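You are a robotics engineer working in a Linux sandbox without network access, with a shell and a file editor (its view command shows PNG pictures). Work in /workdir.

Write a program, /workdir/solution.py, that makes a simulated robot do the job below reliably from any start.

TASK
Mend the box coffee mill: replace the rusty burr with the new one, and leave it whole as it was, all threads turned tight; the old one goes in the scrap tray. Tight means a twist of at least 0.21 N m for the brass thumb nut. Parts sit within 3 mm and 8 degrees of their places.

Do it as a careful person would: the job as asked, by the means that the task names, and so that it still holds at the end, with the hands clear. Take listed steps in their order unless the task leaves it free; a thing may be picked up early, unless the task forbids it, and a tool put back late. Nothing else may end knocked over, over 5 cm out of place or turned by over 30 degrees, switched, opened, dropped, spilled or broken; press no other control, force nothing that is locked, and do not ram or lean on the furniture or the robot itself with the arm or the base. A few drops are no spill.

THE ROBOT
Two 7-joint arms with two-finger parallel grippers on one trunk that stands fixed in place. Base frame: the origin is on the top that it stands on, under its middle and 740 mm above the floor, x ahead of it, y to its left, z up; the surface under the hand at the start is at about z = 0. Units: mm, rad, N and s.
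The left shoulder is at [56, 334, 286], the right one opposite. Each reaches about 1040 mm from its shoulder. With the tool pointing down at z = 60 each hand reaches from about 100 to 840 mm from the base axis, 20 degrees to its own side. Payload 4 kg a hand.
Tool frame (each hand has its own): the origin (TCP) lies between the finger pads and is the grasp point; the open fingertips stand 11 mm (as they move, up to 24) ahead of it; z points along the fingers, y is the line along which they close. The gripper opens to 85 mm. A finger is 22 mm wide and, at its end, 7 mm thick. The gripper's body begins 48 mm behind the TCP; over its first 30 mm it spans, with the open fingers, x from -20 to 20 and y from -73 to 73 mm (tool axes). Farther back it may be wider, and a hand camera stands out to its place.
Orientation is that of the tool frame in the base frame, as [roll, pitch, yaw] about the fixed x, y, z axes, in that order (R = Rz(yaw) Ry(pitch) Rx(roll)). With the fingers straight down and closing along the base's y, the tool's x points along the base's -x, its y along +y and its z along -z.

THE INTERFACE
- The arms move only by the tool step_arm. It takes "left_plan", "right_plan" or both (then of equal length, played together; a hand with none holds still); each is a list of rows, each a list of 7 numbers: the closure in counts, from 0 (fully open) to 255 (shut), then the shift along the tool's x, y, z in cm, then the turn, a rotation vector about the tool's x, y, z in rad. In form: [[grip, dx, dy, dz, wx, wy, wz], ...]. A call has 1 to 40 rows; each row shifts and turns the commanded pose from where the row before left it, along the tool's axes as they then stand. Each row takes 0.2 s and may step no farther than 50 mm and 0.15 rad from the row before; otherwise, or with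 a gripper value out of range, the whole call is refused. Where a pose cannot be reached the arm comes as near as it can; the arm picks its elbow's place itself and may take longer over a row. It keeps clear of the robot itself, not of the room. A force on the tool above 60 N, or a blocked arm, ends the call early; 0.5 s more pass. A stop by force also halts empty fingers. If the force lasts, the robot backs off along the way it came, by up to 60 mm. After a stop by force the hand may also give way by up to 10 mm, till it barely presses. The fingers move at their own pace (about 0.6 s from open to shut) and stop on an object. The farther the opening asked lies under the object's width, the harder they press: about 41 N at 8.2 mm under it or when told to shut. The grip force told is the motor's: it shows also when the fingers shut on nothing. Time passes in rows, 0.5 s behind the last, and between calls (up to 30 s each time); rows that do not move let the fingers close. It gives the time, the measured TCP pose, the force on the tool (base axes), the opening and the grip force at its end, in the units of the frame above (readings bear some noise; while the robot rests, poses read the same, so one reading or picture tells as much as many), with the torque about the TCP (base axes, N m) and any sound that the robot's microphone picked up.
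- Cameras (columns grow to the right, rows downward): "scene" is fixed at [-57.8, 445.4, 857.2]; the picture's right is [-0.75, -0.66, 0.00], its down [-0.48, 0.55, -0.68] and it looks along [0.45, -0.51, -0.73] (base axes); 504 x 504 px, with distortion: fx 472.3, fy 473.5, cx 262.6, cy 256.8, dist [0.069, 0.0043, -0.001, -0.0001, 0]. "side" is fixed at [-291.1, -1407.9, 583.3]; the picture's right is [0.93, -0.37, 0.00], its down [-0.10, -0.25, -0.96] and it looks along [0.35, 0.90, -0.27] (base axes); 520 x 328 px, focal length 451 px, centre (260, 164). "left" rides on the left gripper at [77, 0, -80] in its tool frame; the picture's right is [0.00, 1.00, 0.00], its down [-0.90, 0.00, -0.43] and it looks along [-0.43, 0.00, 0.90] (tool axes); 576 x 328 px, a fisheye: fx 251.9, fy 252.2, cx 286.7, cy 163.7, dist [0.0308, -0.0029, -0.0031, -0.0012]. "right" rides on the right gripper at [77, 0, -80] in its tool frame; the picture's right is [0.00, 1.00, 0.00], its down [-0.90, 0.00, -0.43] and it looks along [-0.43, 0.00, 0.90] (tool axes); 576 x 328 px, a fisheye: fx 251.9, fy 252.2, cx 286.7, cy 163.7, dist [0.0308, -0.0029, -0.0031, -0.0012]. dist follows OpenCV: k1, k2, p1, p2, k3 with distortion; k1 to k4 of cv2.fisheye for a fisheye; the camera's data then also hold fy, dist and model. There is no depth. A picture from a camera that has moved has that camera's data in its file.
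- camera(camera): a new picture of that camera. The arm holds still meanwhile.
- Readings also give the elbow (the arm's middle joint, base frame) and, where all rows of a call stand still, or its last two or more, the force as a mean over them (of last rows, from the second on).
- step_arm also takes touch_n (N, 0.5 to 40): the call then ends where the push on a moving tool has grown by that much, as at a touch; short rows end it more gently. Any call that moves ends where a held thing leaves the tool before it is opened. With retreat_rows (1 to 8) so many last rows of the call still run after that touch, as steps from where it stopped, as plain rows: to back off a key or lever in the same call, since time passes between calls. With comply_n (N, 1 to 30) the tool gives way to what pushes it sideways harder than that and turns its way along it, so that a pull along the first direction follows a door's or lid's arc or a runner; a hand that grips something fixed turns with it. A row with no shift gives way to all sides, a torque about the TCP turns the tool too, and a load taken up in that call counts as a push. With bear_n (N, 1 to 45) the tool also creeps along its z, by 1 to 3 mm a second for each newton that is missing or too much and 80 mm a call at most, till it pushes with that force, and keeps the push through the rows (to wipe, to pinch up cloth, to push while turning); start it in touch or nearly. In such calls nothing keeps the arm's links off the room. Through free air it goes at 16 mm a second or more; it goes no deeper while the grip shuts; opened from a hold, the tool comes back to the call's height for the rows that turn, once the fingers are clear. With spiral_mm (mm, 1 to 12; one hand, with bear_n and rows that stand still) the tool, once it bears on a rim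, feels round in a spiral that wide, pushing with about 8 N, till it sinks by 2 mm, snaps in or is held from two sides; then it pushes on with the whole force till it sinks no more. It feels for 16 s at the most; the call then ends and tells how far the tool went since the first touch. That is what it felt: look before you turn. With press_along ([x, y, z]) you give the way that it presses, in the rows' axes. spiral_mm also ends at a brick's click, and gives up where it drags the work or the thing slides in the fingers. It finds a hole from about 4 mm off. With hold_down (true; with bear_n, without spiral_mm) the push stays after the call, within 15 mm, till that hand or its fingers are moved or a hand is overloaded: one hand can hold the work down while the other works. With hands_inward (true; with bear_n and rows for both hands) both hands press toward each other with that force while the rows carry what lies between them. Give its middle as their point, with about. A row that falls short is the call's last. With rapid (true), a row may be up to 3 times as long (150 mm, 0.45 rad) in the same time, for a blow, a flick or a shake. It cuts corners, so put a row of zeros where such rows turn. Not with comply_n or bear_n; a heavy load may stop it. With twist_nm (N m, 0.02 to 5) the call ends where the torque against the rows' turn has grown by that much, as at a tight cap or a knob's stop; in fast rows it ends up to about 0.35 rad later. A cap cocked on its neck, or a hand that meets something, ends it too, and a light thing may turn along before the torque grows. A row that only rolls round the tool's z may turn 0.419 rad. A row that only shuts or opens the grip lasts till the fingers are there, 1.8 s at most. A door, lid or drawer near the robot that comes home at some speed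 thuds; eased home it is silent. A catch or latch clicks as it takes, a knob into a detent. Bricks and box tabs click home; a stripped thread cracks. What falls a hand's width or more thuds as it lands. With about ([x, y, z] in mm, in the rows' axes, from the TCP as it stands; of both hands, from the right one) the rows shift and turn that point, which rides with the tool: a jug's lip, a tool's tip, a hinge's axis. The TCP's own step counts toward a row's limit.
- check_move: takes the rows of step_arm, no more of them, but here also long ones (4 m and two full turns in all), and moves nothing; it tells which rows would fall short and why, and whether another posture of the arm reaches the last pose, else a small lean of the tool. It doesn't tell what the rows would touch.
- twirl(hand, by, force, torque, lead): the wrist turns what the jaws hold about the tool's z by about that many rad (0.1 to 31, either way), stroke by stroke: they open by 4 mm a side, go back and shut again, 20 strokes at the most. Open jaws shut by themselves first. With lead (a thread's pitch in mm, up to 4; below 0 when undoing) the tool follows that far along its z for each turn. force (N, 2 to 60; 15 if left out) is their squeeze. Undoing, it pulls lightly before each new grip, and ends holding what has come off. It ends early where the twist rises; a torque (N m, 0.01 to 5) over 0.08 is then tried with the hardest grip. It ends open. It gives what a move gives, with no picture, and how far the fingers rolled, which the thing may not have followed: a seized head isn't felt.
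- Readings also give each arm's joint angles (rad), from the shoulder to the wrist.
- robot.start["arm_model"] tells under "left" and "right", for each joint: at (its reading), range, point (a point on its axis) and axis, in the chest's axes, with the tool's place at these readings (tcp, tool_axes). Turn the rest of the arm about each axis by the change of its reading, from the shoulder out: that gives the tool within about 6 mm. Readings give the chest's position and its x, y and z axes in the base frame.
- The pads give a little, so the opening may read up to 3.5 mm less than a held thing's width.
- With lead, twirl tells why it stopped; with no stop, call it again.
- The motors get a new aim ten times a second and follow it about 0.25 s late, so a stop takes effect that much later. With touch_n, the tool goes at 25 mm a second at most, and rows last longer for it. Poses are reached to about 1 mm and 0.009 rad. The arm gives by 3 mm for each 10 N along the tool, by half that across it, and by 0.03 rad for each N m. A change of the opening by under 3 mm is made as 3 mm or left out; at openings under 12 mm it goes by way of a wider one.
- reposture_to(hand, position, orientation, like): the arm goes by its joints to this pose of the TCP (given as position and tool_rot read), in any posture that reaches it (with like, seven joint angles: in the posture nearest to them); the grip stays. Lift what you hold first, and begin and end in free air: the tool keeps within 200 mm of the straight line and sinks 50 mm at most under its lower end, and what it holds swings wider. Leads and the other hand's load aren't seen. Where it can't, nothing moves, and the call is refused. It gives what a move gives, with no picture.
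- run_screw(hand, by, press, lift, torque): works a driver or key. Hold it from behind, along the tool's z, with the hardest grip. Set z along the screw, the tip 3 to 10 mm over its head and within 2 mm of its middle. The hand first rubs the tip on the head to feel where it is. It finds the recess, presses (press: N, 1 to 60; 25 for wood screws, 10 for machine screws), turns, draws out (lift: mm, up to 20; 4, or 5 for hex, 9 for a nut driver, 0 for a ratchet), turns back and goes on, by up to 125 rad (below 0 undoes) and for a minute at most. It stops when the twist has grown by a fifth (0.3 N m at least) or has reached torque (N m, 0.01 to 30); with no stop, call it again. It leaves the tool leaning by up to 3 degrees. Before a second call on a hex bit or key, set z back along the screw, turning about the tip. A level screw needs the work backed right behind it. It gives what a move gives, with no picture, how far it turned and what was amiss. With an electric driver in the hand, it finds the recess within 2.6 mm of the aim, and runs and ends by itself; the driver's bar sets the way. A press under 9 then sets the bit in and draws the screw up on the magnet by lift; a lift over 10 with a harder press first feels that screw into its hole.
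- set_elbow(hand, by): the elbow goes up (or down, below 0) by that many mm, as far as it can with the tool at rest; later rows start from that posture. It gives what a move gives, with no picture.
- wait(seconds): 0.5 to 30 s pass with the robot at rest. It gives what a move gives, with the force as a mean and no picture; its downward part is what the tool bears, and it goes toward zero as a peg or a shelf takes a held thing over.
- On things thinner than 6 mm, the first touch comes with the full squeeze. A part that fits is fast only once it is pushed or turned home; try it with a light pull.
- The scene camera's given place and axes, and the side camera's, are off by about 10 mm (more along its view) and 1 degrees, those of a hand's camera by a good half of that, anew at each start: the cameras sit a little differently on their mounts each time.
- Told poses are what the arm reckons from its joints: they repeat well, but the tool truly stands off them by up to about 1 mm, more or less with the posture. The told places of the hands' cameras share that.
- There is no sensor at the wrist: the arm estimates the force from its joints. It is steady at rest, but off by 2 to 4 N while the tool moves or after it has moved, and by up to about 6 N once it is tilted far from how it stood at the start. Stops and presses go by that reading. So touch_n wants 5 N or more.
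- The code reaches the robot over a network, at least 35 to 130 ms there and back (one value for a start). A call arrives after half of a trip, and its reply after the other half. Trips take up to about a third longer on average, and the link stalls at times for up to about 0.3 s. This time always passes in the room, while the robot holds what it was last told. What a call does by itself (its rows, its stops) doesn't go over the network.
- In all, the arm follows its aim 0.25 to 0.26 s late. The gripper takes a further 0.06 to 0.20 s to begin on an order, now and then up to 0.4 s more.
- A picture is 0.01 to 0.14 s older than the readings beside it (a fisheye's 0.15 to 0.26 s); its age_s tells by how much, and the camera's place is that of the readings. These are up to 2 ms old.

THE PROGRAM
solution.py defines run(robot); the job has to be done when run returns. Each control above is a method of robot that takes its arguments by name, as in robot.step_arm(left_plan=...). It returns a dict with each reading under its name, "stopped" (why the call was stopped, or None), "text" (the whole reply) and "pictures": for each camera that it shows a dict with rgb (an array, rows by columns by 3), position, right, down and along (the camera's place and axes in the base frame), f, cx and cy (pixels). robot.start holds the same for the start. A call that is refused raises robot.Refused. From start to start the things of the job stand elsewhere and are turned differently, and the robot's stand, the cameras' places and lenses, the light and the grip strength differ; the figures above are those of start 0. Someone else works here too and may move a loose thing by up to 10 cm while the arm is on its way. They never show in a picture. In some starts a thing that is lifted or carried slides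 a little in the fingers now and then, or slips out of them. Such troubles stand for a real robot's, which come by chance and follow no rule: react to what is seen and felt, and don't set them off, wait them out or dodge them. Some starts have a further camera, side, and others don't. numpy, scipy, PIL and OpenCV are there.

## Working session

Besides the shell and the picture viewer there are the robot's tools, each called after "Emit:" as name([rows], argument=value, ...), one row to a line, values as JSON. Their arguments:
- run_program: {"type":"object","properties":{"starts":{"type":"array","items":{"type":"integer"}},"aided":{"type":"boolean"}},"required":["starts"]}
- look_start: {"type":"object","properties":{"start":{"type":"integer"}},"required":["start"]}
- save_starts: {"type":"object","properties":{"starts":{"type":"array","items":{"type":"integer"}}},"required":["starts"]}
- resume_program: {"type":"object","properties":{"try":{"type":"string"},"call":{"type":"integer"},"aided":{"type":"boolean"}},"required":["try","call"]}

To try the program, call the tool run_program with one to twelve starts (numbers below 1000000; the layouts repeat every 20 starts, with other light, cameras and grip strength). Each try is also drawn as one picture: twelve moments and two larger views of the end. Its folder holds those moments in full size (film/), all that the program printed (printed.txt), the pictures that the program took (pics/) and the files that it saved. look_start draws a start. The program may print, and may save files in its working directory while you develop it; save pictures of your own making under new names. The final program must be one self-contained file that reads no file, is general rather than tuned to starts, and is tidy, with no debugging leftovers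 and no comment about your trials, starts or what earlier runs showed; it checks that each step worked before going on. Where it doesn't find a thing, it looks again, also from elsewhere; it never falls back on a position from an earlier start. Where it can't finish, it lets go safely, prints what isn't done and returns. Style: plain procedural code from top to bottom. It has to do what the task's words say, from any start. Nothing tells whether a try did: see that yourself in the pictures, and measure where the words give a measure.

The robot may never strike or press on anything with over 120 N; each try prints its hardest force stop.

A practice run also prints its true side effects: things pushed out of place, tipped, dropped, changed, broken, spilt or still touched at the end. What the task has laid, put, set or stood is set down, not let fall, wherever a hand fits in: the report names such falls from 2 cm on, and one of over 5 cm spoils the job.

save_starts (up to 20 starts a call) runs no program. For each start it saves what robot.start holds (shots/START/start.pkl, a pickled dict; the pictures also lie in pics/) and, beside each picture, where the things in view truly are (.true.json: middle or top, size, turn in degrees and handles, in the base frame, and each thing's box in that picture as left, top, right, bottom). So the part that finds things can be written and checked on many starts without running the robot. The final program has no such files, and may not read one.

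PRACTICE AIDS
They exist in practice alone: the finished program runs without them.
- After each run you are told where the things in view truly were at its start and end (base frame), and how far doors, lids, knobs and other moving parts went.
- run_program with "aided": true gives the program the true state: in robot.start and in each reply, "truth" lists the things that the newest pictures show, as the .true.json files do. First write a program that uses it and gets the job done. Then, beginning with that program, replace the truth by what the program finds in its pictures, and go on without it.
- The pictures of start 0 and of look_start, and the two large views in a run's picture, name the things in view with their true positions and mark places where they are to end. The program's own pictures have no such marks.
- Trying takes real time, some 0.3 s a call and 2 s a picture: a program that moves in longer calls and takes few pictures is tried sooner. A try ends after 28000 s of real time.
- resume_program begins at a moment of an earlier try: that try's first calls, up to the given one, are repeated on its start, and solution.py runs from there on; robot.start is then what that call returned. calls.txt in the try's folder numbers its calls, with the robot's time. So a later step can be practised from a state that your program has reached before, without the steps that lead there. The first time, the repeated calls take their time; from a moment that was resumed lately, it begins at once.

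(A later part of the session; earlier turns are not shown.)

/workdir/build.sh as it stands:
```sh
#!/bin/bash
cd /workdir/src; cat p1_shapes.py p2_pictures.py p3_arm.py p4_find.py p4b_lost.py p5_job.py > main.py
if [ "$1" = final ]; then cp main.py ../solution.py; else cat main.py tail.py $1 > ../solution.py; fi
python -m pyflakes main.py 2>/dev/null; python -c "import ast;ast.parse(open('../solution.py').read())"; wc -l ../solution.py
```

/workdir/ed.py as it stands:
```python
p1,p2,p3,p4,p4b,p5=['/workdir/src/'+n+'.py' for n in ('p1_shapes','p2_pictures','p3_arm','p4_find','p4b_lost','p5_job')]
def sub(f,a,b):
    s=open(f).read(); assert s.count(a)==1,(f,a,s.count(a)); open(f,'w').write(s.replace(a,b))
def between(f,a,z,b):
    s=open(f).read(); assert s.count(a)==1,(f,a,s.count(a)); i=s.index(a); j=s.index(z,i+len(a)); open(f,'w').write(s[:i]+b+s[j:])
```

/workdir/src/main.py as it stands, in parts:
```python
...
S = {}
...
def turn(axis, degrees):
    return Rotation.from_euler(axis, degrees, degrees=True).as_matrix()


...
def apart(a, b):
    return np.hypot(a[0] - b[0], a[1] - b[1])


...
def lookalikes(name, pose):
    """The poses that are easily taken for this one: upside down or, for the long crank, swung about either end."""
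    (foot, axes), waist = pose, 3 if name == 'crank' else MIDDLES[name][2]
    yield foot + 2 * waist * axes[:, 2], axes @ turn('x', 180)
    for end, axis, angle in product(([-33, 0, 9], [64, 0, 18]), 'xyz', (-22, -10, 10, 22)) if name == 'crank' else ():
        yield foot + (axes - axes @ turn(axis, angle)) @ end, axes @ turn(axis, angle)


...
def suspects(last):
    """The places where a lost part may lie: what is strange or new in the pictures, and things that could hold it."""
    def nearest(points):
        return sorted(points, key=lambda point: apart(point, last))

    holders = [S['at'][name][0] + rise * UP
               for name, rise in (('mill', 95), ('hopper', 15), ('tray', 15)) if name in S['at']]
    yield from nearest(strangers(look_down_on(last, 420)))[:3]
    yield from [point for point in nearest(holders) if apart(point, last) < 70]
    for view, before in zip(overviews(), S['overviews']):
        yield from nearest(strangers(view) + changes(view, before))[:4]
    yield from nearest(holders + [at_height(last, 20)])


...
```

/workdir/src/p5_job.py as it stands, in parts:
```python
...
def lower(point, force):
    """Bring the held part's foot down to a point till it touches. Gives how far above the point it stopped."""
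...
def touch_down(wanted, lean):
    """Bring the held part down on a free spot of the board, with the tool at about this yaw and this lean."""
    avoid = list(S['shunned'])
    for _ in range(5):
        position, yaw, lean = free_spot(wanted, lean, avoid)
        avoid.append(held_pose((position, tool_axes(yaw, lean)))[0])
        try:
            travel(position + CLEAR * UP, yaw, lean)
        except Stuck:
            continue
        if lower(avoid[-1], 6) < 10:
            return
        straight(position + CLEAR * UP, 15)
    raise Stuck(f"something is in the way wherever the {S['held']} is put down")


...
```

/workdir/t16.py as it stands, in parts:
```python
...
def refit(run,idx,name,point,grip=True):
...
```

```bash
cd /workdir && cat > e.py <<'EOF'
from ed import *
sub(p5,"    avoid = list(S['shunned'])\n","    avoid, stops = list(S['shunned']), []\n")
sub(p5,'''        if lower(avoid[-1], 6) < 10:
            return
''','''        stops.append(lower(avoid[-1], 6))
        if stops[-1] < 10 or any(abs(stops[-1] - stop) < 2 for stop in stops[:-1]):  # or else the part hangs lower
            return
''')
EOF
python e.py; for s in 160 165 168; do echo == $s; grep -E "FELL|fit_anyhow|seize|NOTE|descend.*False|in_the_way|check_grasp +False|< slide_on.*False|< start_nut.*False" runs/031_start$s/trace.txt | sed -n '/FELL/,$p' | sed 's/np.float64//g; s/np.int64//g; s/array//g; s/  */ /g' | grep -v -E "seize (hopper|ring) True" | cut -c1-150; done | head -120
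```

```text
== 160
[187|10] FELL crank out r 96 [140.9 -64.9 23. ] tilt 0
[208|14] fit_anyhow crank [438.3 59.9 25. ] 437.4 0.74 [454.6 66.1 21.9] tilt 2 h -28 true [[455.0, 66.0, 23.0], 0]
[249|14] seize crank True 20.0 38.8 [-0.1, 0.7, 1.7] yaw -90
[278|18] fit_anyhow crank [405.3 -2. 25. ] 459.28 0.78 [406.8 -1.6 22.6] tilt 1 h 3 true [[407.0, -2.0, 23.0], 0]
[320|19] seize sleeve True 20.0 32.9 [0.8, -0.4, -0.2] yaw -90
[393|25] seize old burr True 36.8 33.9 [0.0, -0.7, 0.6] yaw -60
[397|25] NOTE ['stopped in row 15 (right hand): the held thing left the tool; the commanded pose is now the measured one'] [319.0, 122.9, 164.6] 27.6 
[412|27] seize old burr True 36.8 34.6 [-2.0, -1.6, -0.2] yaw -60
[435|30] seize new burr True 36.4 34.0 [-1.8, -3.2, 0.9] yaw -60
[442|31] FELL new burr in r 47 [ 29.9 -95.7 23. ] tilt 118
[465|36] fit_anyhow new burr [343.8 37.8 25. ] 64.08 0.49 [344.2 35.1 24.6] tilt 117 h 88 true [[344.0, 35.0, 23.0], 118]
[490|36] seize new burr True 35.6 38.4 [-0.8, 0.5, 6.8] yaw -90
[527|40] fit_anyhow new burr [432.6 -23.1 25. ] 109.43 0.61 [433.9 -22.9 19.8] tilt 2 h -131 true [[434.0, -23.0, 20.0], 0]
[560|41] seize new burr True 36.8 38.2 [0.9, -1.1, -0.4] yaw -80
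[655|57] fit_anyhow sleeve [462.2 123.9 25. ] 175.16 0.89 [462.7 122.7 22.4] tilt 180 h 74 true [[462.0, 123.0, 24.0], 0]
[681|57] seize sleeve True 19.6 38.6 [-0.4, -0.9, 0.9] yaw -50
[710|61] fit_anyhow sleeve [433.7 80.6 25. ] 177.92 0.89 [434.5 80.2 22.8] tilt 180 h 132 true [[434.0, 80.0, 24.0], 0]
[736|61] seize sleeve True 20.0 38.9 [-0.9, -0.7, 2.4] yaw -90
[766|65] fit_anyhow sleeve [449.1 -38.6 25. ] 167.75 0.86 [449.7 -39.4 23.6] tilt 1 h 106 true [[450.0, -39.0, 24.0], 0]
[792|66] seize sleeve True 20.0 30.6 [-0.4, -0.2, 1.7] yaw -90
[821|70] seize crank True 22.0 32.4 [2.5, -0.3, 1.2] yaw -157
[826|71] FELL crank in r 89 [ 59.7 -96.7 20. ] tilt 104
[850|76] fit_anyhow crank [333.1 51. 25. ] 305.8 0.62 [374.3 34.6 21. ] tilt 103 h -113 true [[374.0, 34.0, 20.0], 104]
[886|76] seize crank True 22.4 39.1 [1.9, 0.3, 3.8] yaw -260
[900|76] NOTE ['heard: thud', 'stopped in row 9 (right hand): the held thing left the tool; the commanded pose is now the measured one'] [412.5, 17.6,
[919|80] fit_anyhow crank [336.8 15.3 25. ] 353.96 0.65 [353.4 14.7 18.6] tilt 89 h -63 true [[353.0, 13.0, 19.0], 90]
[955|80] seize crank True 20.0 39.0 [0.3, -2.2, 0.4] yaw -240
[995|84] fit_anyhow crank [270.2 -1.9 25. ] 501.9 0.79 [272.1 -1.3 22.8] tilt 1 h 28 true [[273.0, -1.0, 23.0], 0]
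[1038|85] seize crank True 22.0 34.9 [-0.4, 0.6, 0.8] yaw -151
[1062|89] seize nut True 28.0 34.9 [0.1, -0.1, 1.0] yaw -90
== 165
[158|8] FELL nut out r 65 [80.1 11.2 22. ] tilt 90
[180|13] fit_anyhow nut [395.2 141.6 25. ] 108.79 0.7 [394.4 141.7 21.9] tilt 88 h 173 true [[395.0, 141.0, 22.0], 90]
[202|13] descend False [2. 1.9 9.4] [0.3, 0.2, 3.5]
[222|17] fit_anyhow nut [395.6 141.7 25. ] 103.36 0.68 [394. 141.8 21.8] tilt 86 h 173 true [[395.0, 141.0, 22.0], 90]
[248|17] seize nut True 27.5 34.8 [0.2, -1.9, 2.9] yaw -190
[281|21] fit_anyhow nut [365.3 9.4 25. ] 115.65 0.7 [364.9 9.6 22.2] tilt 91 h 143 true [[365.0, 10.0, 22.0], 90]
[311|21] seize nut True 31.3 35.0 [-0.8, -1.2, 3.2] yaw -20
[346|25] fit_anyhow nut [420.9 19.7 25. ] 135.95 0.84 [421.4 19.7 16.6] tilt 2 h 96 true [[421.0, 19.0, 17.0], 0]
[374|26] seize crank True 21.9 31.0 [-0.5, -0.9, 1.0] yaw -88
[399|28] seize sleeve True 20.1 29.8 [0.3, -0.5, 1.6] yaw -90
[472|34] seize old burr True 36.7 30.1 [0.5, -0.6, 2.0] yaw -60
[479|34] FELL old burr out r 69 [ -0.4 -111. 20. ] tilt 0
[502|39] fit_anyhow old burr [312. 19.1 25. ] 151.21 0.76 [314.4 18.9 20.2] tilt 2 h 178 true [[314.0, 19.0, 20.0], 0]
[532|40] seize old burr True 36.7 31.3 [2.0, -0.8, 0.6] yaw -40
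[550|43] seize new burr True 36.7 31.0 [0.2, 0.1, 1.2] yaw -60
[556|44] FELL new burr in r 44 [ 13.2 -134.8 23. ] tilt 118
[579|49] fit_anyhow new burr [322.7 -3.8 25. ] 46.33 0.43 [328.1 -4.6 23.6] tilt 118 h 53 true [[328.0, -5.0, 23.0], 118]
[608|49] NOTE ['stopped in row 1 (right hand): the held thing left the tool; the commanded pose is now the measured one'] [325.4, -6.3, 43.7] 24.5 [0.
[609|49] seize new burr False 50.3 0.1 [0.0, 0.2, 1.4] yaw -160
[631|53] fit_anyhow new burr [431.5 -69.3 25. ] 14.12 0.33 [420.2 -23.5 13.7] tilt 12 h 72 true [[341.0, -3.0, 23.0], 117]
[666|56] fit_anyhow new burr [ 326. -207.8 25. ] -inf 0 true [[341.0, -3.0, 23.0], 117]
[729|63] fit_anyhow new burr [321.8 -13.1 20. ] 67.29 0.5 [341.1 -3.3 23.5] tilt 119 h 68 true [[341.0, -3.0, 23.0], 117]
[764|63] seize new burr True 35.5 34.6 [-0.5, -1.0, 1.6] yaw -110
[808|67] fit_anyhow new burr [ 319.2 -102.6 25. ] 76.18 0.52 [ 318.3 -103. 20.4] tilt 4 h 100 true [[318.0, -102.0, 20.0], 0]
[834|68] seize new burr True 36.7 28.7 [-0.9, -0.9, -0.2] yaw -70
[911|80] seize sleeve True 20.1 30.0 [-0.3, -1.0, 0.1] yaw -90
[943|87] fit_anyhow crank [431.1 -69.7 25. ] 415.26 0.72 [432.5 -69. 22.5] tilt 1 h 79 true [[432.0, -69.0, 23.0], 0]
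[988|88] seize crank True 21.9 29.6 [-0.5, -1.1, 1.4] yaw -76
[1012|92] seize nut True 27.5 30.4 [-1.1, -1.5, 0.5] yaw -90
[1016|93] NOTE ['heard: thud', 'stopped in row 9 (right hand): the held thing left the tool; the commanded pose is now the measured one'] [416.2, 25.4
[1034|97] fit_anyhow nut [379.7 -34.7 25. ] 171.88 0.86 [379.5 -35. 16.9] tilt 180 h 42 true [[380.0, -35.0, 17.0], 180]
[1056|97] seize nut True 27.2 34.2 [0.7, -0.2, 2.8] yaw -100
[1080|97] seize nut True 27.5 35.1 [-1.0, -1.8, 0.7] yaw -220
[1112|101] fit_anyhow nut [363.6 -89. 25. ] 143.93 0.86 [363.1 -88.7 16.8] tilt 1 h 37 true [[363.0, -89.0, 17.0], 0]
[1134|102] seize nut True 27.5 29.0 [-1.6, -1.1, 1.9] yaw -90
== 168
[163|8] FELL nut out r 97 [71.9 15.6 23. ] tilt 31
[183|12] fit_anyhow nut [395.9 146.9 25. ] 112.17 0.84 [386.6 146.4 22.2] tilt 29 h 2 true [[387.0, 146.0, 23.0], 31]
[205|12] seize nut True 27.5 45.9 [0.7, -1.4, 0.5] yaw -180
[236|16] fit_anyhow nut [450.2 111.6 25. ] 136.68 0.84 [450.6 111.2 15.9] tilt 2 h 133 true [[451.0, 111.0, 17.0], 0]
[266|17] seize crank True 21.9 40.0 [-1.4, -0.1, -0.6] yaw -89
[271|17] FELL crank out r 73 [ 1.4 -15.6 164. ] tilt 17
[297|22] fit_anyhow crank [287.6 55.6 25. ] -22.39 0.1 [334.1 114.4 100.2] tilt 104 h 151 true [[322.0, 116.0, 164.0], 13]
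[344|25] fit_anyhow crank [280.7 226.2 25. ] -87.37 0.13 [321.1 187.6 24.1] tilt 174 h 167 true [[322.0, 116.0, 164.0], 13]
[396|29] fit_anyhow crank [297.6 265.7 25. ] 0.0 0.0 [351.3 171. 181. ] tilt 80 h -78 true [[322.0, 116.0, 164.0], 13]
[462|34] fit_anyhow crank [354.9 35.3 25. ] -23.9 0.24 [300.2 80.2 26.2] tilt 93 h 91 true [[326.0, 118.0, 164.0], 12]
[513|38] fit_anyhow crank [392.9 120.4 25. ] -43.5 0.17 [343. 119.9 75.4] tilt 88 h 174 true [[326.0, 118.0, 164.0], 12]
[561|41] fit_anyhow crank [378.4 64.1 20. ] 10.37 0.32 [329. 114.8 172.7] tilt 21 h -122 true [[318.0, 115.0, 163.0], 10]
[609|44] fit_anyhow crank [315.2 129.2 103. ] 331.98 0.76 [318.5 114.2 163.1] tilt 10 h -86 true [[318.0, 115.0, 163.0], 10]
[649|44] seize crank True 21.6 45.4 [0.3, -0.2, 1.3] yaw -90
[682|48] fit_anyhow crank [413.4 4.8 25. ] 460.19 0.77 [414.4 6.9 23.1] tilt 1 h 73 true [[415.0, 7.0, 23.0], 0]
[724|49] seize sleeve True 20.1 38.6 [1.2, -0.7, 1.5] yaw -90
[730|49] FELL sleeve out r 44 [-12.4 18.4 113. ] tilt 29
[769|58] fit_anyhow sleeve [396.3 153.8 20. ] -inf 0 true [[303.0, 148.0, 113.0], 29]
[794|61] fit_anyhow sleeve [315.7 129.6 103. ] 101.6 0.84 [303.4 147.7 113.9] tilt 27 h 135 true [[303.0, 148.0, 113.0], 29]
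[819|61] seize sleeve True 19.6 45.5 [0.6, -0.1, 0.1] yaw -50
[852|65] fit_anyhow sleeve [ 418.6 -129.4 25. ] 159.39 0.84 [ 418.8 -130.5 23.8] tilt 180 h -63 true [[419.0, -130.0, 24.0], 0]
[872|65] seize sleeve True 20.1 45.4 [2.2, -0.2, -0.4] yaw -90
[901|69] fit_anyhow sleeve [ 390. -174.3 25. ] 162.97 0.85 [ 390.5 -175.4 24.1] tilt 0 h 173 true [[391.0, -175.0, 24.0], 0]
[962|72] NOTE ['stopped in row 1 (right hand): the held thing left the tool; the commanded pose is now the measured one'] [257.1, -208.3, 85.0] 47.3 [
[979|76] fit_anyhow ring [ 256.2 -205.5 25. ] 358.35 0.86 [ 256.2 -206.1 21.3] tilt 0 h -52 true [[257.0, -206.0, 21.0], 0]
[1009|77] seize old burr True 36.7 40.6 [0.8, -2.2, -1.1] yaw -60
[1031|80] seize new burr True 36.4 36.6 [0.2, -1.2, 0.0] yaw -50
[1087|88] NOTE ['stopped in row 6 (right hand): the held thing left the tool; the commanded pose is now the measured one'] [314.9, 260.0, 88.4] 70.4 [
[1106|92] fit_anyhow hopper [300.5 260.6 25. ] 660.58 0.73 [301.3 260.5 26.9] tilt 0 h 162 true [[302.0, 261.0, 26.0], 0]
[1178|97] seize sleeve True 20.1 36.3 [0.8, 0.2, 0.4] yaw -90
[1212|99] NOTE ['the right tool went since the first touch: [0.5, -0.5, -0.6]'] [316.3, 129.7, 139.2] 19.6 [-9.5, 1.4, 8.6]
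[1229|101] seize crank True 21.9 39.8 [2.1, -0.5, -0.3] yaw -108
[1253|105] seize nut True 27.5 44.9 [1.2, 0.2, -1.7] yaw -90
[1257|106] NOTE ['heard: thud', 'stopped in row 11 (right hand): the held thing left the tool; the commanded pose is now the measured one'] [366.9, 12
[1277|111] fit_anyhow nut [315.8 129.7 103. ] -3.72 0.13 [330.9 88.4 76.9] tilt 55 h -22 true [[498.0, 13.0, 23.0], 144]
[1312|114] fit_anyhow nut [500.5 15.2 15. ] 92.6 0.72 [497.7 12.6 23.1] tilt 146 h -4 true [[498.0, 13.0, 23.0], 144]
[1332|114] seize nut True 27.5 45.9 [0.9, 0.5, 0.6] yaw 0
[1364|118] fit_anyhow nut [ 453.3 -232.5 25. ] 113.69 0.7 [ 453.4 -233.1 23.2] tilt 87 h -60 true [[453.0, -234.0, 22.0], 90]
[1381|118] seize nut True 27.5 44.9 [1.1, 1.0, 0.3] yaw -240
[1423|122] fit_anyhow nut [ 435. -115. 25.] 140.84 0.86 [ 435.2 -115.2 17.9] tilt 6 h -33 true [[436.0, -116.0, 17.0], 0]
[1446|123] seize nut True 27.5 45.4 [2.0, 0.3, -0.1] yaw -90
```

```bash
cd /workdir && cat > e.py <<'EOF'
from ed import *
sub(p4b,'''    yield foot + 2 * waist * axes[:, 2], axes @ turn('x', 180)
''','''    if name != 'sleeve':  # its two ends are the same
        yield foot + 2 * waist * axes[:, 2], axes @ turn('x', 180)
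''')
sub(p4b,"if apart(point, last) < 70]","if apart(point, last) < 100]")
EOF
python e.py; awk 'length>120' src/p*.py; ./build.sh final; cat > t25.py <<'EOF'
from t16 import *
refit('031_start160',(55,56,57),'sleeve',[462.2,123.9,25],False)
refit('031_start168',(59,60,61),'sleeve',[315.7,129.6,103],False)
EOF
OMP_NUM_THREADS=1 python t25.py; cp -r src bak/src_032
```

```text
1798 ../solution.py
031_start160 sleeve 175 0.89 [462.71 122.72  22.41] 0.19526616038226985 true [462.0, 123.0, 24.0] 0 10s
031_start168 sleeve 102 0.84 [303.41 147.72 113.89] 27.415414487309455 true [303.0, 148.0, 113.0] 29 10s
```

Emit:
run_program(starts=[180,181,182,183,185,187,188,193,196,197,198,199])

```text
start 180: the program ran to its end; ended at 624 s after 305 calls; force stops 0; side effects: none; picture: runs/032_start180/film.png
truly, at the start (base frame, mm): new burr middle [254.0, -111.0, 20.0], turned -8.0 degrees; grinding ring middle [315.0, 130.0, 79.0], turned -90.0 degrees; brass hopper middle [315.0, 130.0, 110.0], turned -90.0 degrees; spacer sleeve middle [315.0, 130.0, 118.0], turned -90.0 degrees; crank handle middle [315.0, 116.0, 149.0], turned -90.0 degrees; brass thumb nut middle [315.0, 130.0, 157.0], turned -90.0 degrees; scrap tray inside top [355.0, -200.0, 12.0], turned -90.0 degrees; box mill body middle [315.0, 130.0, 84.0], turned -90.0 degrees; box mill drawer middle [308.0, 130.0, 31.0], slid to 0.0 (shut 0.0, open 60.0); box coffee mill leaflet middle [606.0, 127.0, 133.0], turned -89.0 degrees; green board middle [335.0, 130.0, 4.0], turned -90.0 degrees; scrap tray middle [355.0, -200.0, 20.0], turned -90.0 degrees
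truly, at the end (base frame, mm): new burr middle [315.0, 130.0, 78.0], turned -9.0 degrees; grinding ring middle [315.0, 130.0, 79.0], turned -91.0 degrees; brass hopper middle [315.0, 130.0, 110.0], turned -91.0 degrees; spacer sleeve middle [315.0, 130.0, 118.0], turned -90.0 degrees; crank handle middle [315.0, 116.0, 148.0], turned -91.0 degrees; brass thumb nut middle [315.0, 130.0, 156.0], turned 25.0 degrees; rusty burr middle [354.0, -200.0, 24.0], turned -80.0 degrees; scrap tray inside top [355.0, -200.0, 12.0], turned -90.0 degrees; scrap tray middle [355.0, -200.0, 20.0], turned -90.0 degrees; blue napkin middle [334.0, -421.0, 25.0], its own corners [[350.0, -389.0, 1.0], [444.0, -429.0, 1.0], [366.0, -370.0, 36.0], [214.0, -402.0, 30.0]], 18% lying open; box mill body middle [315.0, 130.0, 84.0], turned -90.0 degrees; box mill drawer middle [308.0, 130.0, 31.0], slid to 0.0 (shut 0.0, open 60.0); green board middle [335.0, 130.0, 4.0], turned -90.0 degrees
truly, parts that move: box mill drawer slides from 0 (shut) to 60 (open) mm: 0 at the start, 0 to 0 on the way, 0 at the end
The mill is mended and the old burr lies in the scrap tray.

start 181: the program ran to its end; ended at 650 s after 312 calls; force stops 0; side effects: none; picture: runs/032_start181/film.png
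truly, at the start (base frame, mm): new burr middle [208.0, -63.0, 20.0], turned 28.0 degrees; grinding ring middle [265.0, 180.0, 79.0], turned -90.0 degrees; brass hopper middle [265.0, 180.0, 110.0], turned -90.0 degrees; spacer sleeve middle [265.0, 180.0, 118.0], turned -90.0 degrees; crank handle middle [265.0, 166.0, 149.0], turned -90.0 degrees; brass thumb nut middle [265.0, 180.0, 157.0], turned -90.0 degrees; rusty burr middle [265.0, 180.0, 78.0], turned -90.0 degrees; scrap tray inside top [305.0, -150.0, 12.0], turned -90.0 degrees; box coffee mill leaflet middle [559.0, 199.0, 133.0], turned -90.0 degrees; scrap tray middle [305.0, -150.0, 20.0], turned -90.0 degrees; box mill body middle [265.0, 180.0, 84.0], turned -90.0 degrees; box mill drawer middle [258.0, 180.0, 31.0], slid to 0.0 (shut 0.0, open 60.0); filter jug lid middle [880.0, 90.0, 393.0], turned 40.0 degrees; filter hopper middle [880.0, 90.0, 313.0], turned 40.0 degrees; green board middle [285.0, 180.0, 4.0], turned -90.0 degrees
truly, at the end (base frame, mm): new burr middle [264.0, 181.0, 78.0], turned -20.0 degrees; grinding ring middle [265.0, 181.0, 79.0], turned -90.0 degrees; brass hopper middle [265.0, 181.0, 110.0], turned -91.0 degrees; spacer sleeve middle [265.0, 181.0, 118.0], turned -91.0 degrees; crank handle middle [264.0, 167.0, 148.0], turned -92.0 degrees; brass thumb nut middle [265.0, 180.0, 156.0], turned 25.0 degrees; rusty burr middle [306.0, -150.0, 24.0], turned -80.0 degrees; scrap tray inside top [305.0, -150.0, 12.0], turned -90.0 degrees; scrap tray middle [305.0, -150.0, 20.0], turned -90.0 degrees; blue napkin middle [284.0, -371.0, 25.0], its own corners [[300.0, -339.0, 1.0], [394.0, -379.0, 1.0], [316.0, -320.0, 36.0], [164.0, -352.0, 30.0]], 18% lying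 open; box mill body middle [265.0, 180.0, 84.0], turned -90.0 degrees; box mill drawer middle [258.0, 180.0, 31.0], slid to 0.0 (shut 0.0, open 60.0); green board middle [285.0, 180.0, 4.0], turned -90.0 degrees
truly, parts that move: box mill drawer slides from 0 (shut) to 60 (open) mm: 0 at the start, 0 to 0 on the way, 0 at the end
The mill is mended and the old burr lies in the scrap tray.

start 182: the program ran to its end; ended at 687 s after 323 calls; force stops 0; side effects: none; picture: runs/032_start182/film.png
truly, at the start (base frame, mm): new burr middle [269.0, 14.0, 20.0], turned 86.0 degrees; grinding ring middle [315.0, 130.0, 79.0], turned -90.0 degrees; brass hopper middle [315.0, 130.0, 110.0], turned -90.0 degrees; spacer sleeve middle [315.0, 130.0, 118.0], turned -90.0 degrees; crank handle middle [315.0, 116.0, 149.0], turned -90.0 degrees; brass thumb nut middle [315.0, 130.0, 157.0], turned -90.0 degrees; rusty burr middle [315.0, 130.0, 78.0], turned -90.0 degrees; scrap tray inside top [273.0, -176.0, 12.0], turned -171.0 degrees; box coffee mill leaflet middle [610.0, 118.0, 133.0], turned -90.0 degrees; box mill body middle [315.0, 130.0, 84.0], turned -90.0 degrees; box mill drawer middle [308.0, 130.0, 31.0], slid to 0.0 (shut 0.0, open 60.0); green board middle [335.0, 130.0, 4.0], turned -90.0 degrees; scrap tray middle [273.0, -176.0, 20.0], turned -171.0 degrees
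truly, at the end (base frame, mm): new burr middle [316.0, 131.0, 78.0], turned 85.0 degrees; grinding ring middle [316.0, 131.0, 79.0], turned -105.0 degrees; brass hopper middle [316.0, 130.0, 110.0], turned -91.0 degrees; spacer sleeve middle [316.0, 131.0, 118.0], turned -88.0 degrees; crank handle middle [317.0, 117.0, 148.0], turned -90.0 degrees; brass thumb nut middle [316.0, 130.0, 156.0], turned -8.0 degrees; rusty burr middle [275.0, -175.0, 24.0], turned -90.0 degrees; scrap tray inside top [273.0, -175.0, 12.0], turned -171.0 degrees; scrap tray middle [273.0, -175.0, 20.0], turned -171.0 degrees; blue napkin middle [334.0, -421.0, 25.0], its own corners [[350.0, -389.0, 1.0], [444.0, -429.0, 1.0], [366.0, -370.0, 36.0], [214.0, -402.0, 30.0]], 18% lying open; box mill body middle [316.0, 130.0, 84.0], turned -89.0 degrees; box mill drawer middle [309.0, 130.0, 31.0], slid to 0.0 (shut 0.0, open 60.0); green board middle [335.0, 131.0, 4.0], turned -90.0 degrees
truly, parts that move: box mill drawer slides from 0 (shut) to 60 (open) mm: 0 at the start, 0 to 0 on the way, 0 at the end
The old burr slipped out of the fingers.
The ring slipped out of the fingers.
The mill is mended and the old burr lies in the scrap tray.

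start 183: the program ran to its end; ended at 562 s after 286 calls; force stops 0; side effects: none; picture: runs/032_start183/film.png
truly, at the start (base frame, mm): new burr middle [204.0, 53.0, 20.0], turned -123.0 degrees; grinding ring middle [265.0, 180.0, 79.0], turned -90.0 degrees; brass hopper middle [265.0, 180.0, 110.0], turned -90.0 degrees; spacer sleeve middle [265.0, 180.0, 118.0], turned -90.0 degrees; crank handle middle [265.0, 166.0, 149.0], turned -90.0 degrees; brass thumb nut middle [265.0, 180.0, 157.0], turned -90.0 degrees; scrap tray inside top [227.0, -93.0, 12.0], turned 70.0 degrees; box coffee mill leaflet middle [554.0, 159.0, 133.0], turned -91.0 degrees; box mill body middle [265.0, 180.0, 84.0], turned -90.0 degrees; box mill drawer middle [258.0, 180.0, 31.0], slid to 0.0 (shut 0.0, open 60.0); green board middle [285.0, 180.0, 4.0], turned -90.0 degrees; scrap tray middle [227.0, -93.0, 20.0], turned 70.0 degrees; instant coffee jar lid middle [870.0, 370.0, 256.0], turned 180.0 degrees
truly, at the end (base frame, mm): new burr middle [265.0, 181.0, 78.0], turned -134.0 degrees; grinding ring middle [265.0, 181.0, 79.0], turned -90.0 degrees; brass hopper middle [265.0, 181.0, 110.0], turned -89.0 degrees; spacer sleeve middle [265.0, 181.0, 118.0], turned -90.0 degrees; crank handle middle [265.0, 167.0, 148.0], turned -91.0 degrees; brass thumb nut middle [265.0, 181.0, 156.0], turned 34.0 degrees; rusty burr middle [227.0, -90.0, 24.0], turned -90.0 degrees; scrap tray inside top [227.0, -93.0, 12.0], turned 70.0 degrees; scrap tray middle [227.0, -93.0, 20.0], turned 70.0 degrees; blue napkin middle [284.0, -371.0, 25.0], its own corners [[300.0, -339.0, 1.0], [394.0, -379.0, 1.0], [316.0, -320.0, 36.0], [164.0, -352.0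, 30.0]], 18% lying open; box mill body middle [265.0, 181.0, 84.0], turned -90.0 degrees; box mill drawer middle [258.0, 181.0, 31.0], slid to 0.0 (shut 0.0, open 60.0); green board middle [285.0, 180.0, 4.0], turned -90.0 degrees; box coffee mill leaflet middle [554.0, 159.0, 133.0], turned -91.0 degrees
truly, parts that move: box mill drawer slides from 0 (shut) to 60 (open) mm: 0 at the start, 0 to 0 on the way, 0 at the end
The mill is mended and the old burr lies in the scrap tray.

start 185: the program ran to its end; ended at 663 s after 324 calls; force stops 0; side effects: none; picture: runs/032_start185/film.png
truly, at the start (base frame, mm): new burr middle [255.0, -85.0, 20.0], turned -90.0 degrees; grinding ring middle [315.0, 130.0, 79.0], turned -90.0 degrees; brass hopper middle [315.0, 130.0, 110.0], turned -90.0 degrees; spacer sleeve middle [315.0, 130.0, 118.0], turned -90.0 degrees; crank handle middle [315.0, 116.0, 149.0], turned -90.0 degrees; brass thumb nut middle [315.0, 130.0, 157.0], turned -90.0 degrees; scrap tray inside top [355.0, -200.0, 12.0], turned -90.0 degrees; box mill body middle [315.0, 130.0, 84.0], turned -90.0 degrees; box mill drawer middle [308.0, 130.0, 31.0], slid to 0.0 (shut 0.0, open 60.0); box coffee mill leaflet middle [600.0, 130.0, 133.0], turned -90.0 degrees; scrap tray middle [355.0, -200.0, 20.0], turned -90.0 degrees; green board middle [335.0, 130.0, 4.0], turned -90.0 degrees; blue napkin middle [334.0, -421.0, 25.0], its own corners [[350.0, -389.0, 1.0], [444.0, -429.0, 1.0], [366.0, -370.0, 36.0], [214.0, -402.0, 30.0]], 18% lying open
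truly, at the end (base frame, mm): new burr middle [315.0, 130.0, 78.0], turned -87.0 degrees; grinding ring middle [314.0, 130.0, 79.0], turned -93.0 degrees; brass hopper middle [314.0, 130.0, 110.0], turned -90.0 degrees; spacer sleeve middle [315.0, 130.0, 118.0], turned -91.0 degrees; crank handle middle [315.0, 116.0, 148.0], turned -90.0 degrees; brass thumb nut middle [315.0, 129.0, 156.0], turned 21.0 degrees; rusty burr middle [351.0, -197.0, 24.0], turned -80.0 degrees; scrap tray inside top [355.0, -200.0, 12.0], turned -90.0 degrees; scrap tray middle [355.0, -200.0, 20.0], turned -90.0 degrees; blue napkin middle [334.0, -421.0, 25.0], its own corners [[350.0, -389.0, 1.0], [444.0, -429.0, 1.0], [366.0, -370.0, 36.0], [214.0, -402.0, 30.0]], 18% lying open; box mill body middle [315.0, 129.0, 84.0], turned -90.0 degrees; box mill drawer middle [308.0, 129.0, 31.0], slid to 0.0 (shut 0.0, open 60.0); green board middle [335.0, 130.0, 4.0], turned -90.0 degrees
truly, parts that move: box mill drawer slides from 0 (shut) to 60 (open) mm: 0 at the start, 0 to 0 on the way, 0 at the end
The ring slipped out of the fingers.
The mill is mended and the old burr lies in the scrap tray.

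start 187: the program ran to its end; ended at 588 s after 296 calls; force stops 0; side effects: none; picture: runs/032_start187/film.png
truly, at the start (base frame, mm): new burr middle [213.0, -226.0, 20.0], turned -136.0 degrees; grinding ring middle [265.0, 80.0, 79.0], turned -90.0 degrees; brass hopper middle [265.0, 80.0, 110.0], turned -90.0 degrees; spacer sleeve middle [265.0, 80.0, 118.0], turned -90.0 degrees; crank handle middle [265.0, 66.0, 149.0], turned -90.0 degrees; brass thumb nut middle [265.0, 80.0, 157.0], turned -90.0 degrees; scrap tray inside top [305.0, -250.0, 12.0], turned -90.0 degrees; scrap tray middle [305.0, -250.0, 20.0], turned -90.0 degrees; box mill body middle [265.0, 80.0, 84.0], turned -90.0 degrees; box coffee mill leaflet middle [557.0, 22.0, 133.0], turned -90.0 degrees; box mill drawer middle [258.0, 80.0, 31.0], slid to 0.0 (shut 0.0, open 60.0); blue napkin middle [284.0, -471.0, 25.0], its own corners [[300.0, -439.0, 1.0], [394.0, -479.0, 1.0], [316.0, -420.0, 36.0], [164.0, -452.0, 30.0]], 18% lying open; green board middle [285.0, 80.0, 4.0], turned -90.0 degrees
truly, at the end (base frame, mm): new burr middle [265.0, 79.0, 78.0], turned 164.0 degrees; grinding ring middle [265.0, 80.0, 79.0], turned -88.0 degrees; brass hopper middle [265.0, 79.0, 110.0], turned -89.0 degrees; spacer sleeve middle [265.0, 79.0, 118.0], turned -90.0 degrees; crank handle middle [266.0, 66.0, 148.0], turned -89.0 degrees; brass thumb nut middle [265.0, 79.0, 156.0], turned 28.0 degrees; rusty burr middle [305.0, -250.0, 24.0], turned -77.0 degrees; scrap tray inside top [305.0, -250.0, 12.0], turned -90.0 degrees; scrap tray middle [305.0, -250.0, 20.0], turned -90.0 degrees; blue napkin middle [284.0, -471.0, 25.0], its own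 corners [[300.0, -439.0, 1.0], [394.0, -479.0, 1.0], [316.0, -420.0, 36.0], [164.0, -452.0, 30.0]], 18% lying open; box mill body middle [265.0, 79.0, 84.0], turned -89.0 degrees; box coffee mill leaflet middle [557.0, 22.0, 133.0], turned -90.0 degrees; box mill drawer middle [258.0, 79.0, 31.0], slid to 0.0 (shut 0.0, open 60.0); green board middle [285.0, 80.0, 4.0], turned -90.0 degrees
truly, parts that move: box mill drawer slides from 0 (shut) to 60 (open) mm: 0 at the start, 0 to 0 on the way, 0 at the end
The old burr slipped out of the fingers.
The mill is mended and the old burr lies in the scrap tray.

start 188: the program ran to its end; ended at 622 s after 302 calls; force stops 0; side effects: none; picture: runs/032_start188/film.png
truly, at the start (base frame, mm): new burr middle [253.0, 19.0, 20.0], turned -29.0 degrees; grinding ring middle [315.0, 130.0, 79.0], turned -90.0 degrees; brass hopper middle [315.0, 130.0, 110.0], turned -90.0 degrees; spacer sleeve middle [315.0, 130.0, 118.0], turned -90.0 degrees; crank handle middle [315.0, 116.0, 149.0], turned -90.0 degrees; brass thumb nut middle [315.0, 130.0, 157.0], turned -90.0 degrees; scrap tray inside top [317.0, -91.0, 12.0], turned 28.0 degrees; box mill body middle [315.0, 130.0, 84.0], turned -90.0 degrees; box mill drawer middle [308.0, 130.0, 31.0], slid to 0.0 (shut 0.0, open 60.0); box coffee mill leaflet middle [600.0, 130.0, 133.0], turned -90.0 degrees; green board middle [335.0, 130.0, 4.0], turned -90.0 degrees; scrap tray middle [317.0, -91.0, 20.0], turned 28.0 degrees
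truly, at the end (base frame, mm): new burr middle [314.0, 129.0, 78.0], turned -39.0 degrees; grinding ring middle [315.0, 129.0, 79.0], turned -131.0 degrees; brass hopper middle [315.0, 129.0, 110.0], turned -90.0 degrees; spacer sleeve middle [315.0, 129.0, 118.0], turned -90.0 degrees; crank handle middle [314.0, 115.0, 148.0], turned -91.0 degrees; brass thumb nut middle [314.0, 129.0, 156.0], turned 22.0 degrees; rusty burr middle [317.0, -91.0, 24.0], turned -89.0 degrees; scrap tray inside top [317.0, -91.0, 12.0], turned 28.0 degrees; scrap tray middle [317.0, -91.0, 20.0], turned 28.0 degrees; box mill body middle [314.0, 129.0, 84.0], turned -89.0 degrees; box mill drawer middle [307.0, 129.0, 31.0], slid to 0.0 (shut 0.0, open 60.0); green board middle [335.0, 130.0, 4.0], turned -90.0 degrees; blue napkin middle [334.0, -421.0, 25.0], its own corners [[350.0, -389.0, 1.0], [444.0, -429.0, 1.0], [366.0, -370.0, 36.0], [214.0, -402.0, 30.0]], 18% lying open; box coffee mill leaflet middle [600.0, 130.0, 133.0], turned -90.0 degrees
truly, parts that move: box mill drawer slides from 0 (shut) to 60 (open) mm: 0 at the start, 0 to 0 on the way, 0 at the end
The mill is mended and the old burr lies in the scrap tray.

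start 193: the program ran to its end; ended at 750 s after 333 calls; force stops 0; side effects: none; picture: runs/032_start193/film.png
truly, at the start (base frame, mm): new burr middle [195.0, -47.0, 20.0], turned -174.0 degrees; grinding ring middle [265.0, 130.0, 79.0], turned -90.0 degrees; brass hopper middle [265.0, 130.0, 110.0], turned -90.0 degrees; spacer sleeve middle [265.0, 130.0, 118.0], turned -90.0 degrees; crank handle middle [265.0, 116.0, 149.0], turned -90.0 degrees; brass thumb nut middle [265.0, 130.0, 157.0], turned -90.0 degrees; rusty burr middle [265.0, 130.0, 78.0], turned -90.0 degrees; scrap tray inside top [305.0, -200.0, 12.0], turned -90.0 degrees; box coffee mill leaflet middle [550.0, 130.0, 133.0], turned -90.0 degrees; box mill body middle [265.0, 130.0, 84.0], turned -90.0 degrees; scrap tray middle [305.0, -200.0, 20.0], turned -90.0 degrees; box mill drawer middle [258.0, 130.0, 31.0], slid to 0.0 (shut 0.0, open 60.0); green board middle [285.0, 130.0, 4.0], turned -90.0 degrees; instant coffee jar lid middle [870.0, 320.0, 256.0], turned 180.0 degrees; coffee bean jar lid middle [870.0, 200.0, 256.0], turned 180.0 degrees
truly, at the end (base frame, mm): new burr middle [264.0, 129.0, 78.0], turned 175.0 degrees; grinding ring middle [264.0, 129.0, 79.0], turned -88.0 degrees; brass hopper middle [265.0, 128.0, 110.0], turned -90.0 degrees; spacer sleeve middle [265.0, 129.0, 118.0], turned -87.0 degrees; crank handle middle [265.0, 115.0, 148.0], turned -90.0 degrees; brass thumb nut middle [265.0, 129.0, 156.0], turned 10.0 degrees; rusty burr middle [305.0, -202.0, 24.0], turned -80.0 degrees; scrap tray inside top [305.0, -200.0, 12.0], turned -90.0 degrees; scrap tray middle [305.0, -200.0, 20.0], turned -90.0 degrees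; blue napkin middle [284.0, -421.0, 25.0], its own corners [[300.0, -389.0, 1.0], [394.0, -429.0, 1.0], [316.0, -370.0, 36.0], [164.0, -402.0, 30.0]], 18% lying open; box mill body middle [265.0, 129.0, 84.0], turned -89.0 degrees; box mill drawer middle [258.0, 129.0, 31.0], slid to 0.0 (shut 0.0, open 60.0); green board middle [285.0, 130.0, 4.0], turned -90.0 degrees
truly, parts that move: box mill drawer slides from 0 (shut) to 60 (open) mm: 0 at the start, 0 to 0 on the way, 0 at the end
The hopper slipped out of the fingers.
The new burr slipped out of the fingers.
The mill is mended and the old burr lies in the scrap tray.

start 196: the program ran to its end; ended at 577 s after 290 calls; force stops 0; side effects: none; picture: runs/032_start196/film.png
truly, at the start (base frame, mm): new burr middle [215.0, 103.0, 20.0], turned 62.0 degrees; grinding ring middle [265.0, 230.0, 79.0], turned -90.0 degrees; brass hopper middle [265.0, 230.0, 110.0], turned -90.0 degrees; spacer sleeve middle [265.0, 230.0, 118.0], turned -90.0 degrees; crank handle middle [265.0, 216.0, 149.0], turned -90.0 degrees; brass thumb nut middle [265.0, 230.0, 157.0], turned -90.0 degrees; rusty burr middle [265.0, 230.0, 78.0], turned -90.0 degrees; scrap tray inside top [305.0, -100.0, 12.0], turned -90.0 degrees; box coffee mill leaflet middle [558.0, 231.0, 133.0], turned -88.0 degrees; scrap tray middle [305.0, -100.0, 20.0], turned -90.0 degrees; box mill body middle [265.0, 230.0, 84.0], turned -90.0 degrees; box mill drawer middle [258.0, 230.0, 31.0], slid to 0.0 (shut 0.0, open 60.0); filter jug lid middle [880.0, 140.0, 393.0], turned 40.0 degrees; green board middle [285.0, 230.0, 4.0], turned -90.0 degrees; filter hopper middle [880.0, 140.0, 313.0], turned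 40.0 degrees
truly, at the end (base frame, mm): new burr middle [266.0, 230.0, 78.0], turned 2.0 degrees; grinding ring middle [266.0, 230.0, 79.0], turned -89.0 degrees; brass hopper middle [266.0, 230.0, 110.0], turned -90.0 degrees; spacer sleeve middle [267.0, 229.0, 118.0], turned -90.0 degrees; crank handle middle [267.0, 216.0, 148.0], turned -89.0 degrees; brass thumb nut middle [267.0, 230.0, 156.0], turned 68.0 degrees; rusty burr middle [309.0, -100.0, 24.0], turned -79.0 degrees; scrap tray inside top [305.0, -100.0, 12.0], turned -90.0 degrees; scrap tray middle [305.0, -100.0, 20.0], turned -90.0 degrees; blue napkin middle [284.0, -321.0, 25.0], its own corners [[300.0, -289.0, 1.0], [394.0, -329.0, 1.0], [316.0, -270.0, 36.0], [164.0, -302.0, 30.0]], 18% lying open; box mill body middle [267.0, 230.0, 84.0], turned -89.0 degrees; box mill drawer middle [260.0, 230.0, 31.0], slid to 0.0 (shut 0.0, open 60.0); green board middle [285.0, 230.0, 4.0], turned -90.0 degrees
truly, parts that move: box mill drawer slides from 0 (shut) to 60 (open) mm: 0 at the start, 0 to 0 on the way, 0 at the end
The mill is mended and the old burr lies in the scrap tray.

start 197: the program ran to its end; ended at 574 s after 289 calls; force stops 0; side effects: none; picture: runs/032_start197/film.png
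truly, at the start (base frame, mm): new burr middle [265.0, -178.0, 20.0], turned 34.0 degrees; grinding ring middle [315.0, 80.0, 79.0], turned -90.0 degrees; brass hopper middle [315.0, 80.0, 110.0], turned -90.0 degrees; spacer sleeve middle [315.0, 80.0, 118.0], turned -90.0 degrees; crank handle middle [315.0, 66.0, 149.0], turned -90.0 degrees; brass thumb nut middle [315.0, 80.0, 157.0], turned -90.0 degrees; scrap tray inside top [355.0, -250.0, 12.0], turned -90.0 degrees; scrap tray middle [355.0, -250.0, 20.0], turned -90.0 degrees; box coffee mill leaflet middle [612.0, 115.0, 133.0], turned -90.0 degrees; box mill body middle [315.0, 80.0, 84.0], turned -90.0 degrees; blue napkin middle [334.0, -471.0, 25.0], its own corners [[350.0, -439.0, 1.0], [444.0, -479.0, 1.0], [366.0, -420.0, 36.0], [214.0, -452.0, 30.0]], 18% lying open; box mill drawer middle [308.0, 80.0, 31.0], slid to 0.0 (shut 0.0, open 60.0); green board middle [335.0, 80.0, 4.0], turned -90.0 degrees
truly, at the end (base frame, mm): new burr middle [312.0, 81.0, 78.0], turned 24.0 degrees; grinding ring middle [312.0, 81.0, 79.0], turned -107.0 degrees; brass hopper middle [312.0, 80.0, 110.0], turned -87.0 degrees; spacer sleeve middle [312.0, 80.0, 118.0], turned -87.0 degrees; crank handle middle [313.0, 66.0, 148.0], turned -87.0 degrees; brass thumb nut middle [312.0, 80.0, 156.0], turned 18.0 degrees; rusty burr middle [352.0, -248.0, 24.0], turned -77.0 degrees; scrap tray inside top [355.0, -250.0, 12.0], turned -90.0 degrees; scrap tray middle [355.0, -250.0, 20.0], turned -90.0 degrees; blue napkin middle [334.0, -471.0, 25.0], its own corners [[350.0, -439.0, 1.0], [444.0, -479.0, 1.0], [366.0, -420.0, 36.0], [214.0, -452.0, 30.0]], 18% lying open; box mill body middle [312.0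, 80.0, 84.0], turned -87.0 degrees; box mill drawer middle [305.0, 79.0, 31.0], slid to 0.0 (shut 0.0, open 60.0); green board middle [335.0, 80.0, 4.0], turned -90.0 degrees
truly, parts that move: box mill drawer slides from 0 (shut) to 60 (open) mm: 0 at the start, 0 to 0 on the way, 0 at the end
The mill is mended and the old burr lies in the scrap tray.

start 198: the program ran to its end; ended at 593 s after 300 calls; force stops 0; side effects: none; picture: runs/032_start198/film.png
truly, at the start (base frame, mm): new burr middle [243.0, -157.0, 20.0], turned 136.0 degrees; grinding ring middle [315.0, 130.0, 79.0], turned -90.0 degrees; brass hopper middle [315.0, 130.0, 110.0], turned -90.0 degrees; spacer sleeve middle [315.0, 130.0, 118.0], turned -90.0 degrees; crank handle middle [315.0, 116.0, 149.0], turned -90.0 degrees; brass thumb nut middle [315.0, 130.0, 157.0], turned -90.0 degrees; rusty burr middle [315.0, 130.0, 78.0], turned -90.0 degrees; scrap tray inside top [355.0, -200.0, 12.0], turned -90.0 degrees; box coffee mill leaflet middle [608.0, 146.0, 133.0], turned -91.0 degrees; scrap tray middle [355.0, -200.0, 20.0], turned -90.0 degrees; box mill body middle [315.0, 130.0, 84.0], turned -90.0 degrees; box mill drawer middle [308.0, 130.0, 31.0], slid to 0.0 (shut 0.0, open 60.0); green board middle [335.0, 130.0, 4.0], turned -90.0 degrees; blue napkin middle [334.0, -421.0, 25.0], its own corners [[350.0, -389.0, 1.0], [444.0, -429.0, 1.0], [366.0, -370.0, 36.0], [214.0, -402.0, 30.0]], 18% lying open
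truly, at the end (base frame, mm): new burr middle [315.0, 131.0, 78.0], turned 133.0 degrees; grinding ring middle [314.0, 132.0, 79.0], turned -90.0 degrees; brass hopper middle [315.0, 131.0, 110.0], turned -91.0 degrees; spacer sleeve middle [315.0, 131.0, 118.0], turned -91.0 degrees; crank handle middle [315.0, 117.0, 148.0], turned -91.0 degrees; brass thumb nut middle [315.0, 130.0, 156.0], turned 21.0 degrees; rusty burr middle [355.0, -198.0, 24.0], turned -80.0 degrees; scrap tray inside top [355.0, -200.0, 12.0], turned -90.0 degrees; scrap tray middle [355.0, -200.0, 20.0], turned -90.0 degrees; blue napkin middle [334.0, -421.0, 25.0], its own corners [[350.0, -389.0, 1.0], [444.0, -429.0, 1.0], [366.0, -370.0, 36.0], [214.0, -402.0, 30.0]], 18% lying open; box mill body middle [315.0, 130.0, 84.0], turned -90.0 degrees; box mill drawer middle [308.0, 130.0, 31.0], slid to 0.0 (shut 0.0, open 60.0); green board middle [335.0, 130.0, 4.0], turned -90.0 degrees
truly, parts that move: box mill drawer slides from 0 (shut) to 60 (open) mm: 0 at the start, 0 to 0 on the way, 0 at the end
The mill is mended and the old burr lies in the scrap tray.

start 199: the program ran to its end; ended at 735 s after 334 calls; force stops 0; side effects: none; picture: runs/032_start199/film.png
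truly, at the start (base frame, mm): new burr middle [237.0, -236.0, 20.0], turned 17.0 degrees; grinding ring middle [315.0, 30.0, 79.0], turned -90.0 degrees; brass hopper middle [315.0, 30.0, 110.0], turned -90.0 degrees; spacer sleeve middle [315.0, 30.0, 118.0], turned -90.0 degrees; crank handle middle [315.0, 16.0, 149.0], turned -90.0 degrees; brass thumb nut middle [315.0, 30.0, 157.0], turned -90.0 degrees; scrap tray inside top [355.0, -300.0, 12.0], turned -90.0 degrees; scrap tray middle [355.0, -300.0, 20.0], turned -90.0 degrees; box mill body middle [315.0, 30.0, 84.0], turned -90.0 degrees; box mill drawer middle [308.0, 30.0, 31.0], slid to 0.0 (shut 0.0, open 60.0); box coffee mill leaflet middle [609.0, 65.0, 133.0], turned -88.0 degrees; green board middle [335.0, 30.0, 4.0], turned -90.0 degrees; blue napkin middle [334.0, -521.0, 25.0], its own corners [[350.0, -489.0, 1.0], [444.0, -529.0, 1.0], [366.0, -470.0, 36.0], [214.0, -502.0, 30.0]], 18% lying open
truly, at the end (base frame, mm): new burr middle [315.0, 29.0, 78.0], turned 15.0 degrees; grinding ring middle [315.0, 31.0, 79.0], turned -106.0 degrees; brass hopper middle [315.0, 29.0, 110.0], turned -89.0 degrees; spacer sleeve middle [314.0, 29.0, 118.0], turned 71.0 degrees; crank handle middle [315.0, 16.0, 148.0], turned -89.0 degrees; brass thumb nut middle [315.0, 29.0, 156.0], turned 20.0 degrees; rusty burr middle [354.0, -300.0, 24.0], turned -70.0 degrees; scrap tray inside top [355.0, -300.0, 12.0], turned -90.0 degrees; scrap tray middle [355.0, -300.0, 20.0], turned -90.0 degrees; blue napkin middle [334.0, -521.0, 25.0], its own corners [[350.0, -489.0, 1.0], [444.0, -529.0, 1.0], [366.0, -470.0, 36.0], [214.0, -502.0, 30.0]], 18% lying open; box mill body middle [315.0,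 29.0, 84.0], turned -89.0 degrees; box mill drawer middle [308.0, 29.0, 31.0], slid to 0.0 (shut 0.0, open 60.0); green board middle [335.0, 30.0, 4.0], turned -90.0 degrees
truly, parts that move: box mill drawer slides from 0 (shut) to 60 (open) mm: 0 at the start, 0 to 0 on the way, 0 at the end
The sleeve slipped out of the fingers.
The sleeve slipped out of the fingers.
The mill is mended and the old burr lies in the scrap tray.
```

```bash
cd /workdir && cat > t26.py <<'EOF'
import sys,glob
from PIL import Image, ImageDraw
ims=[]
for d in sorted(glob.glob(f'runs/{sys.argv[1]}_start*')):
    f=sorted(glob.glob(d+'/pics/*_right.png'))
    a=Image.open(f[-2]).convert('RGB').crop((170,30,410,328)); b=Image.open(f[-1]).convert('RGB').crop((215,30,365,328))
    im=Image.new('RGB',(394,298)); im.paste(a,(0,0)); im.paste(b,(240,0)); ImageDraw.Draw(im).text((3,3),d[5:],fill=(255,255,0)); ims.append(im)
W=Image.new('RGB',(394*4,300*3))
for k,i in enumerate(ims): W.paste(i,(k%4*394,k//4*300))
W.save('/tmp/a.png')
EOF
python t26.py 032; grep -n -i -E "#.*(trial|start|run |earlier|debug|todo)|\"\"\".*(trial|earlier run|debug)" solution.py
```

```text
(no output)
```

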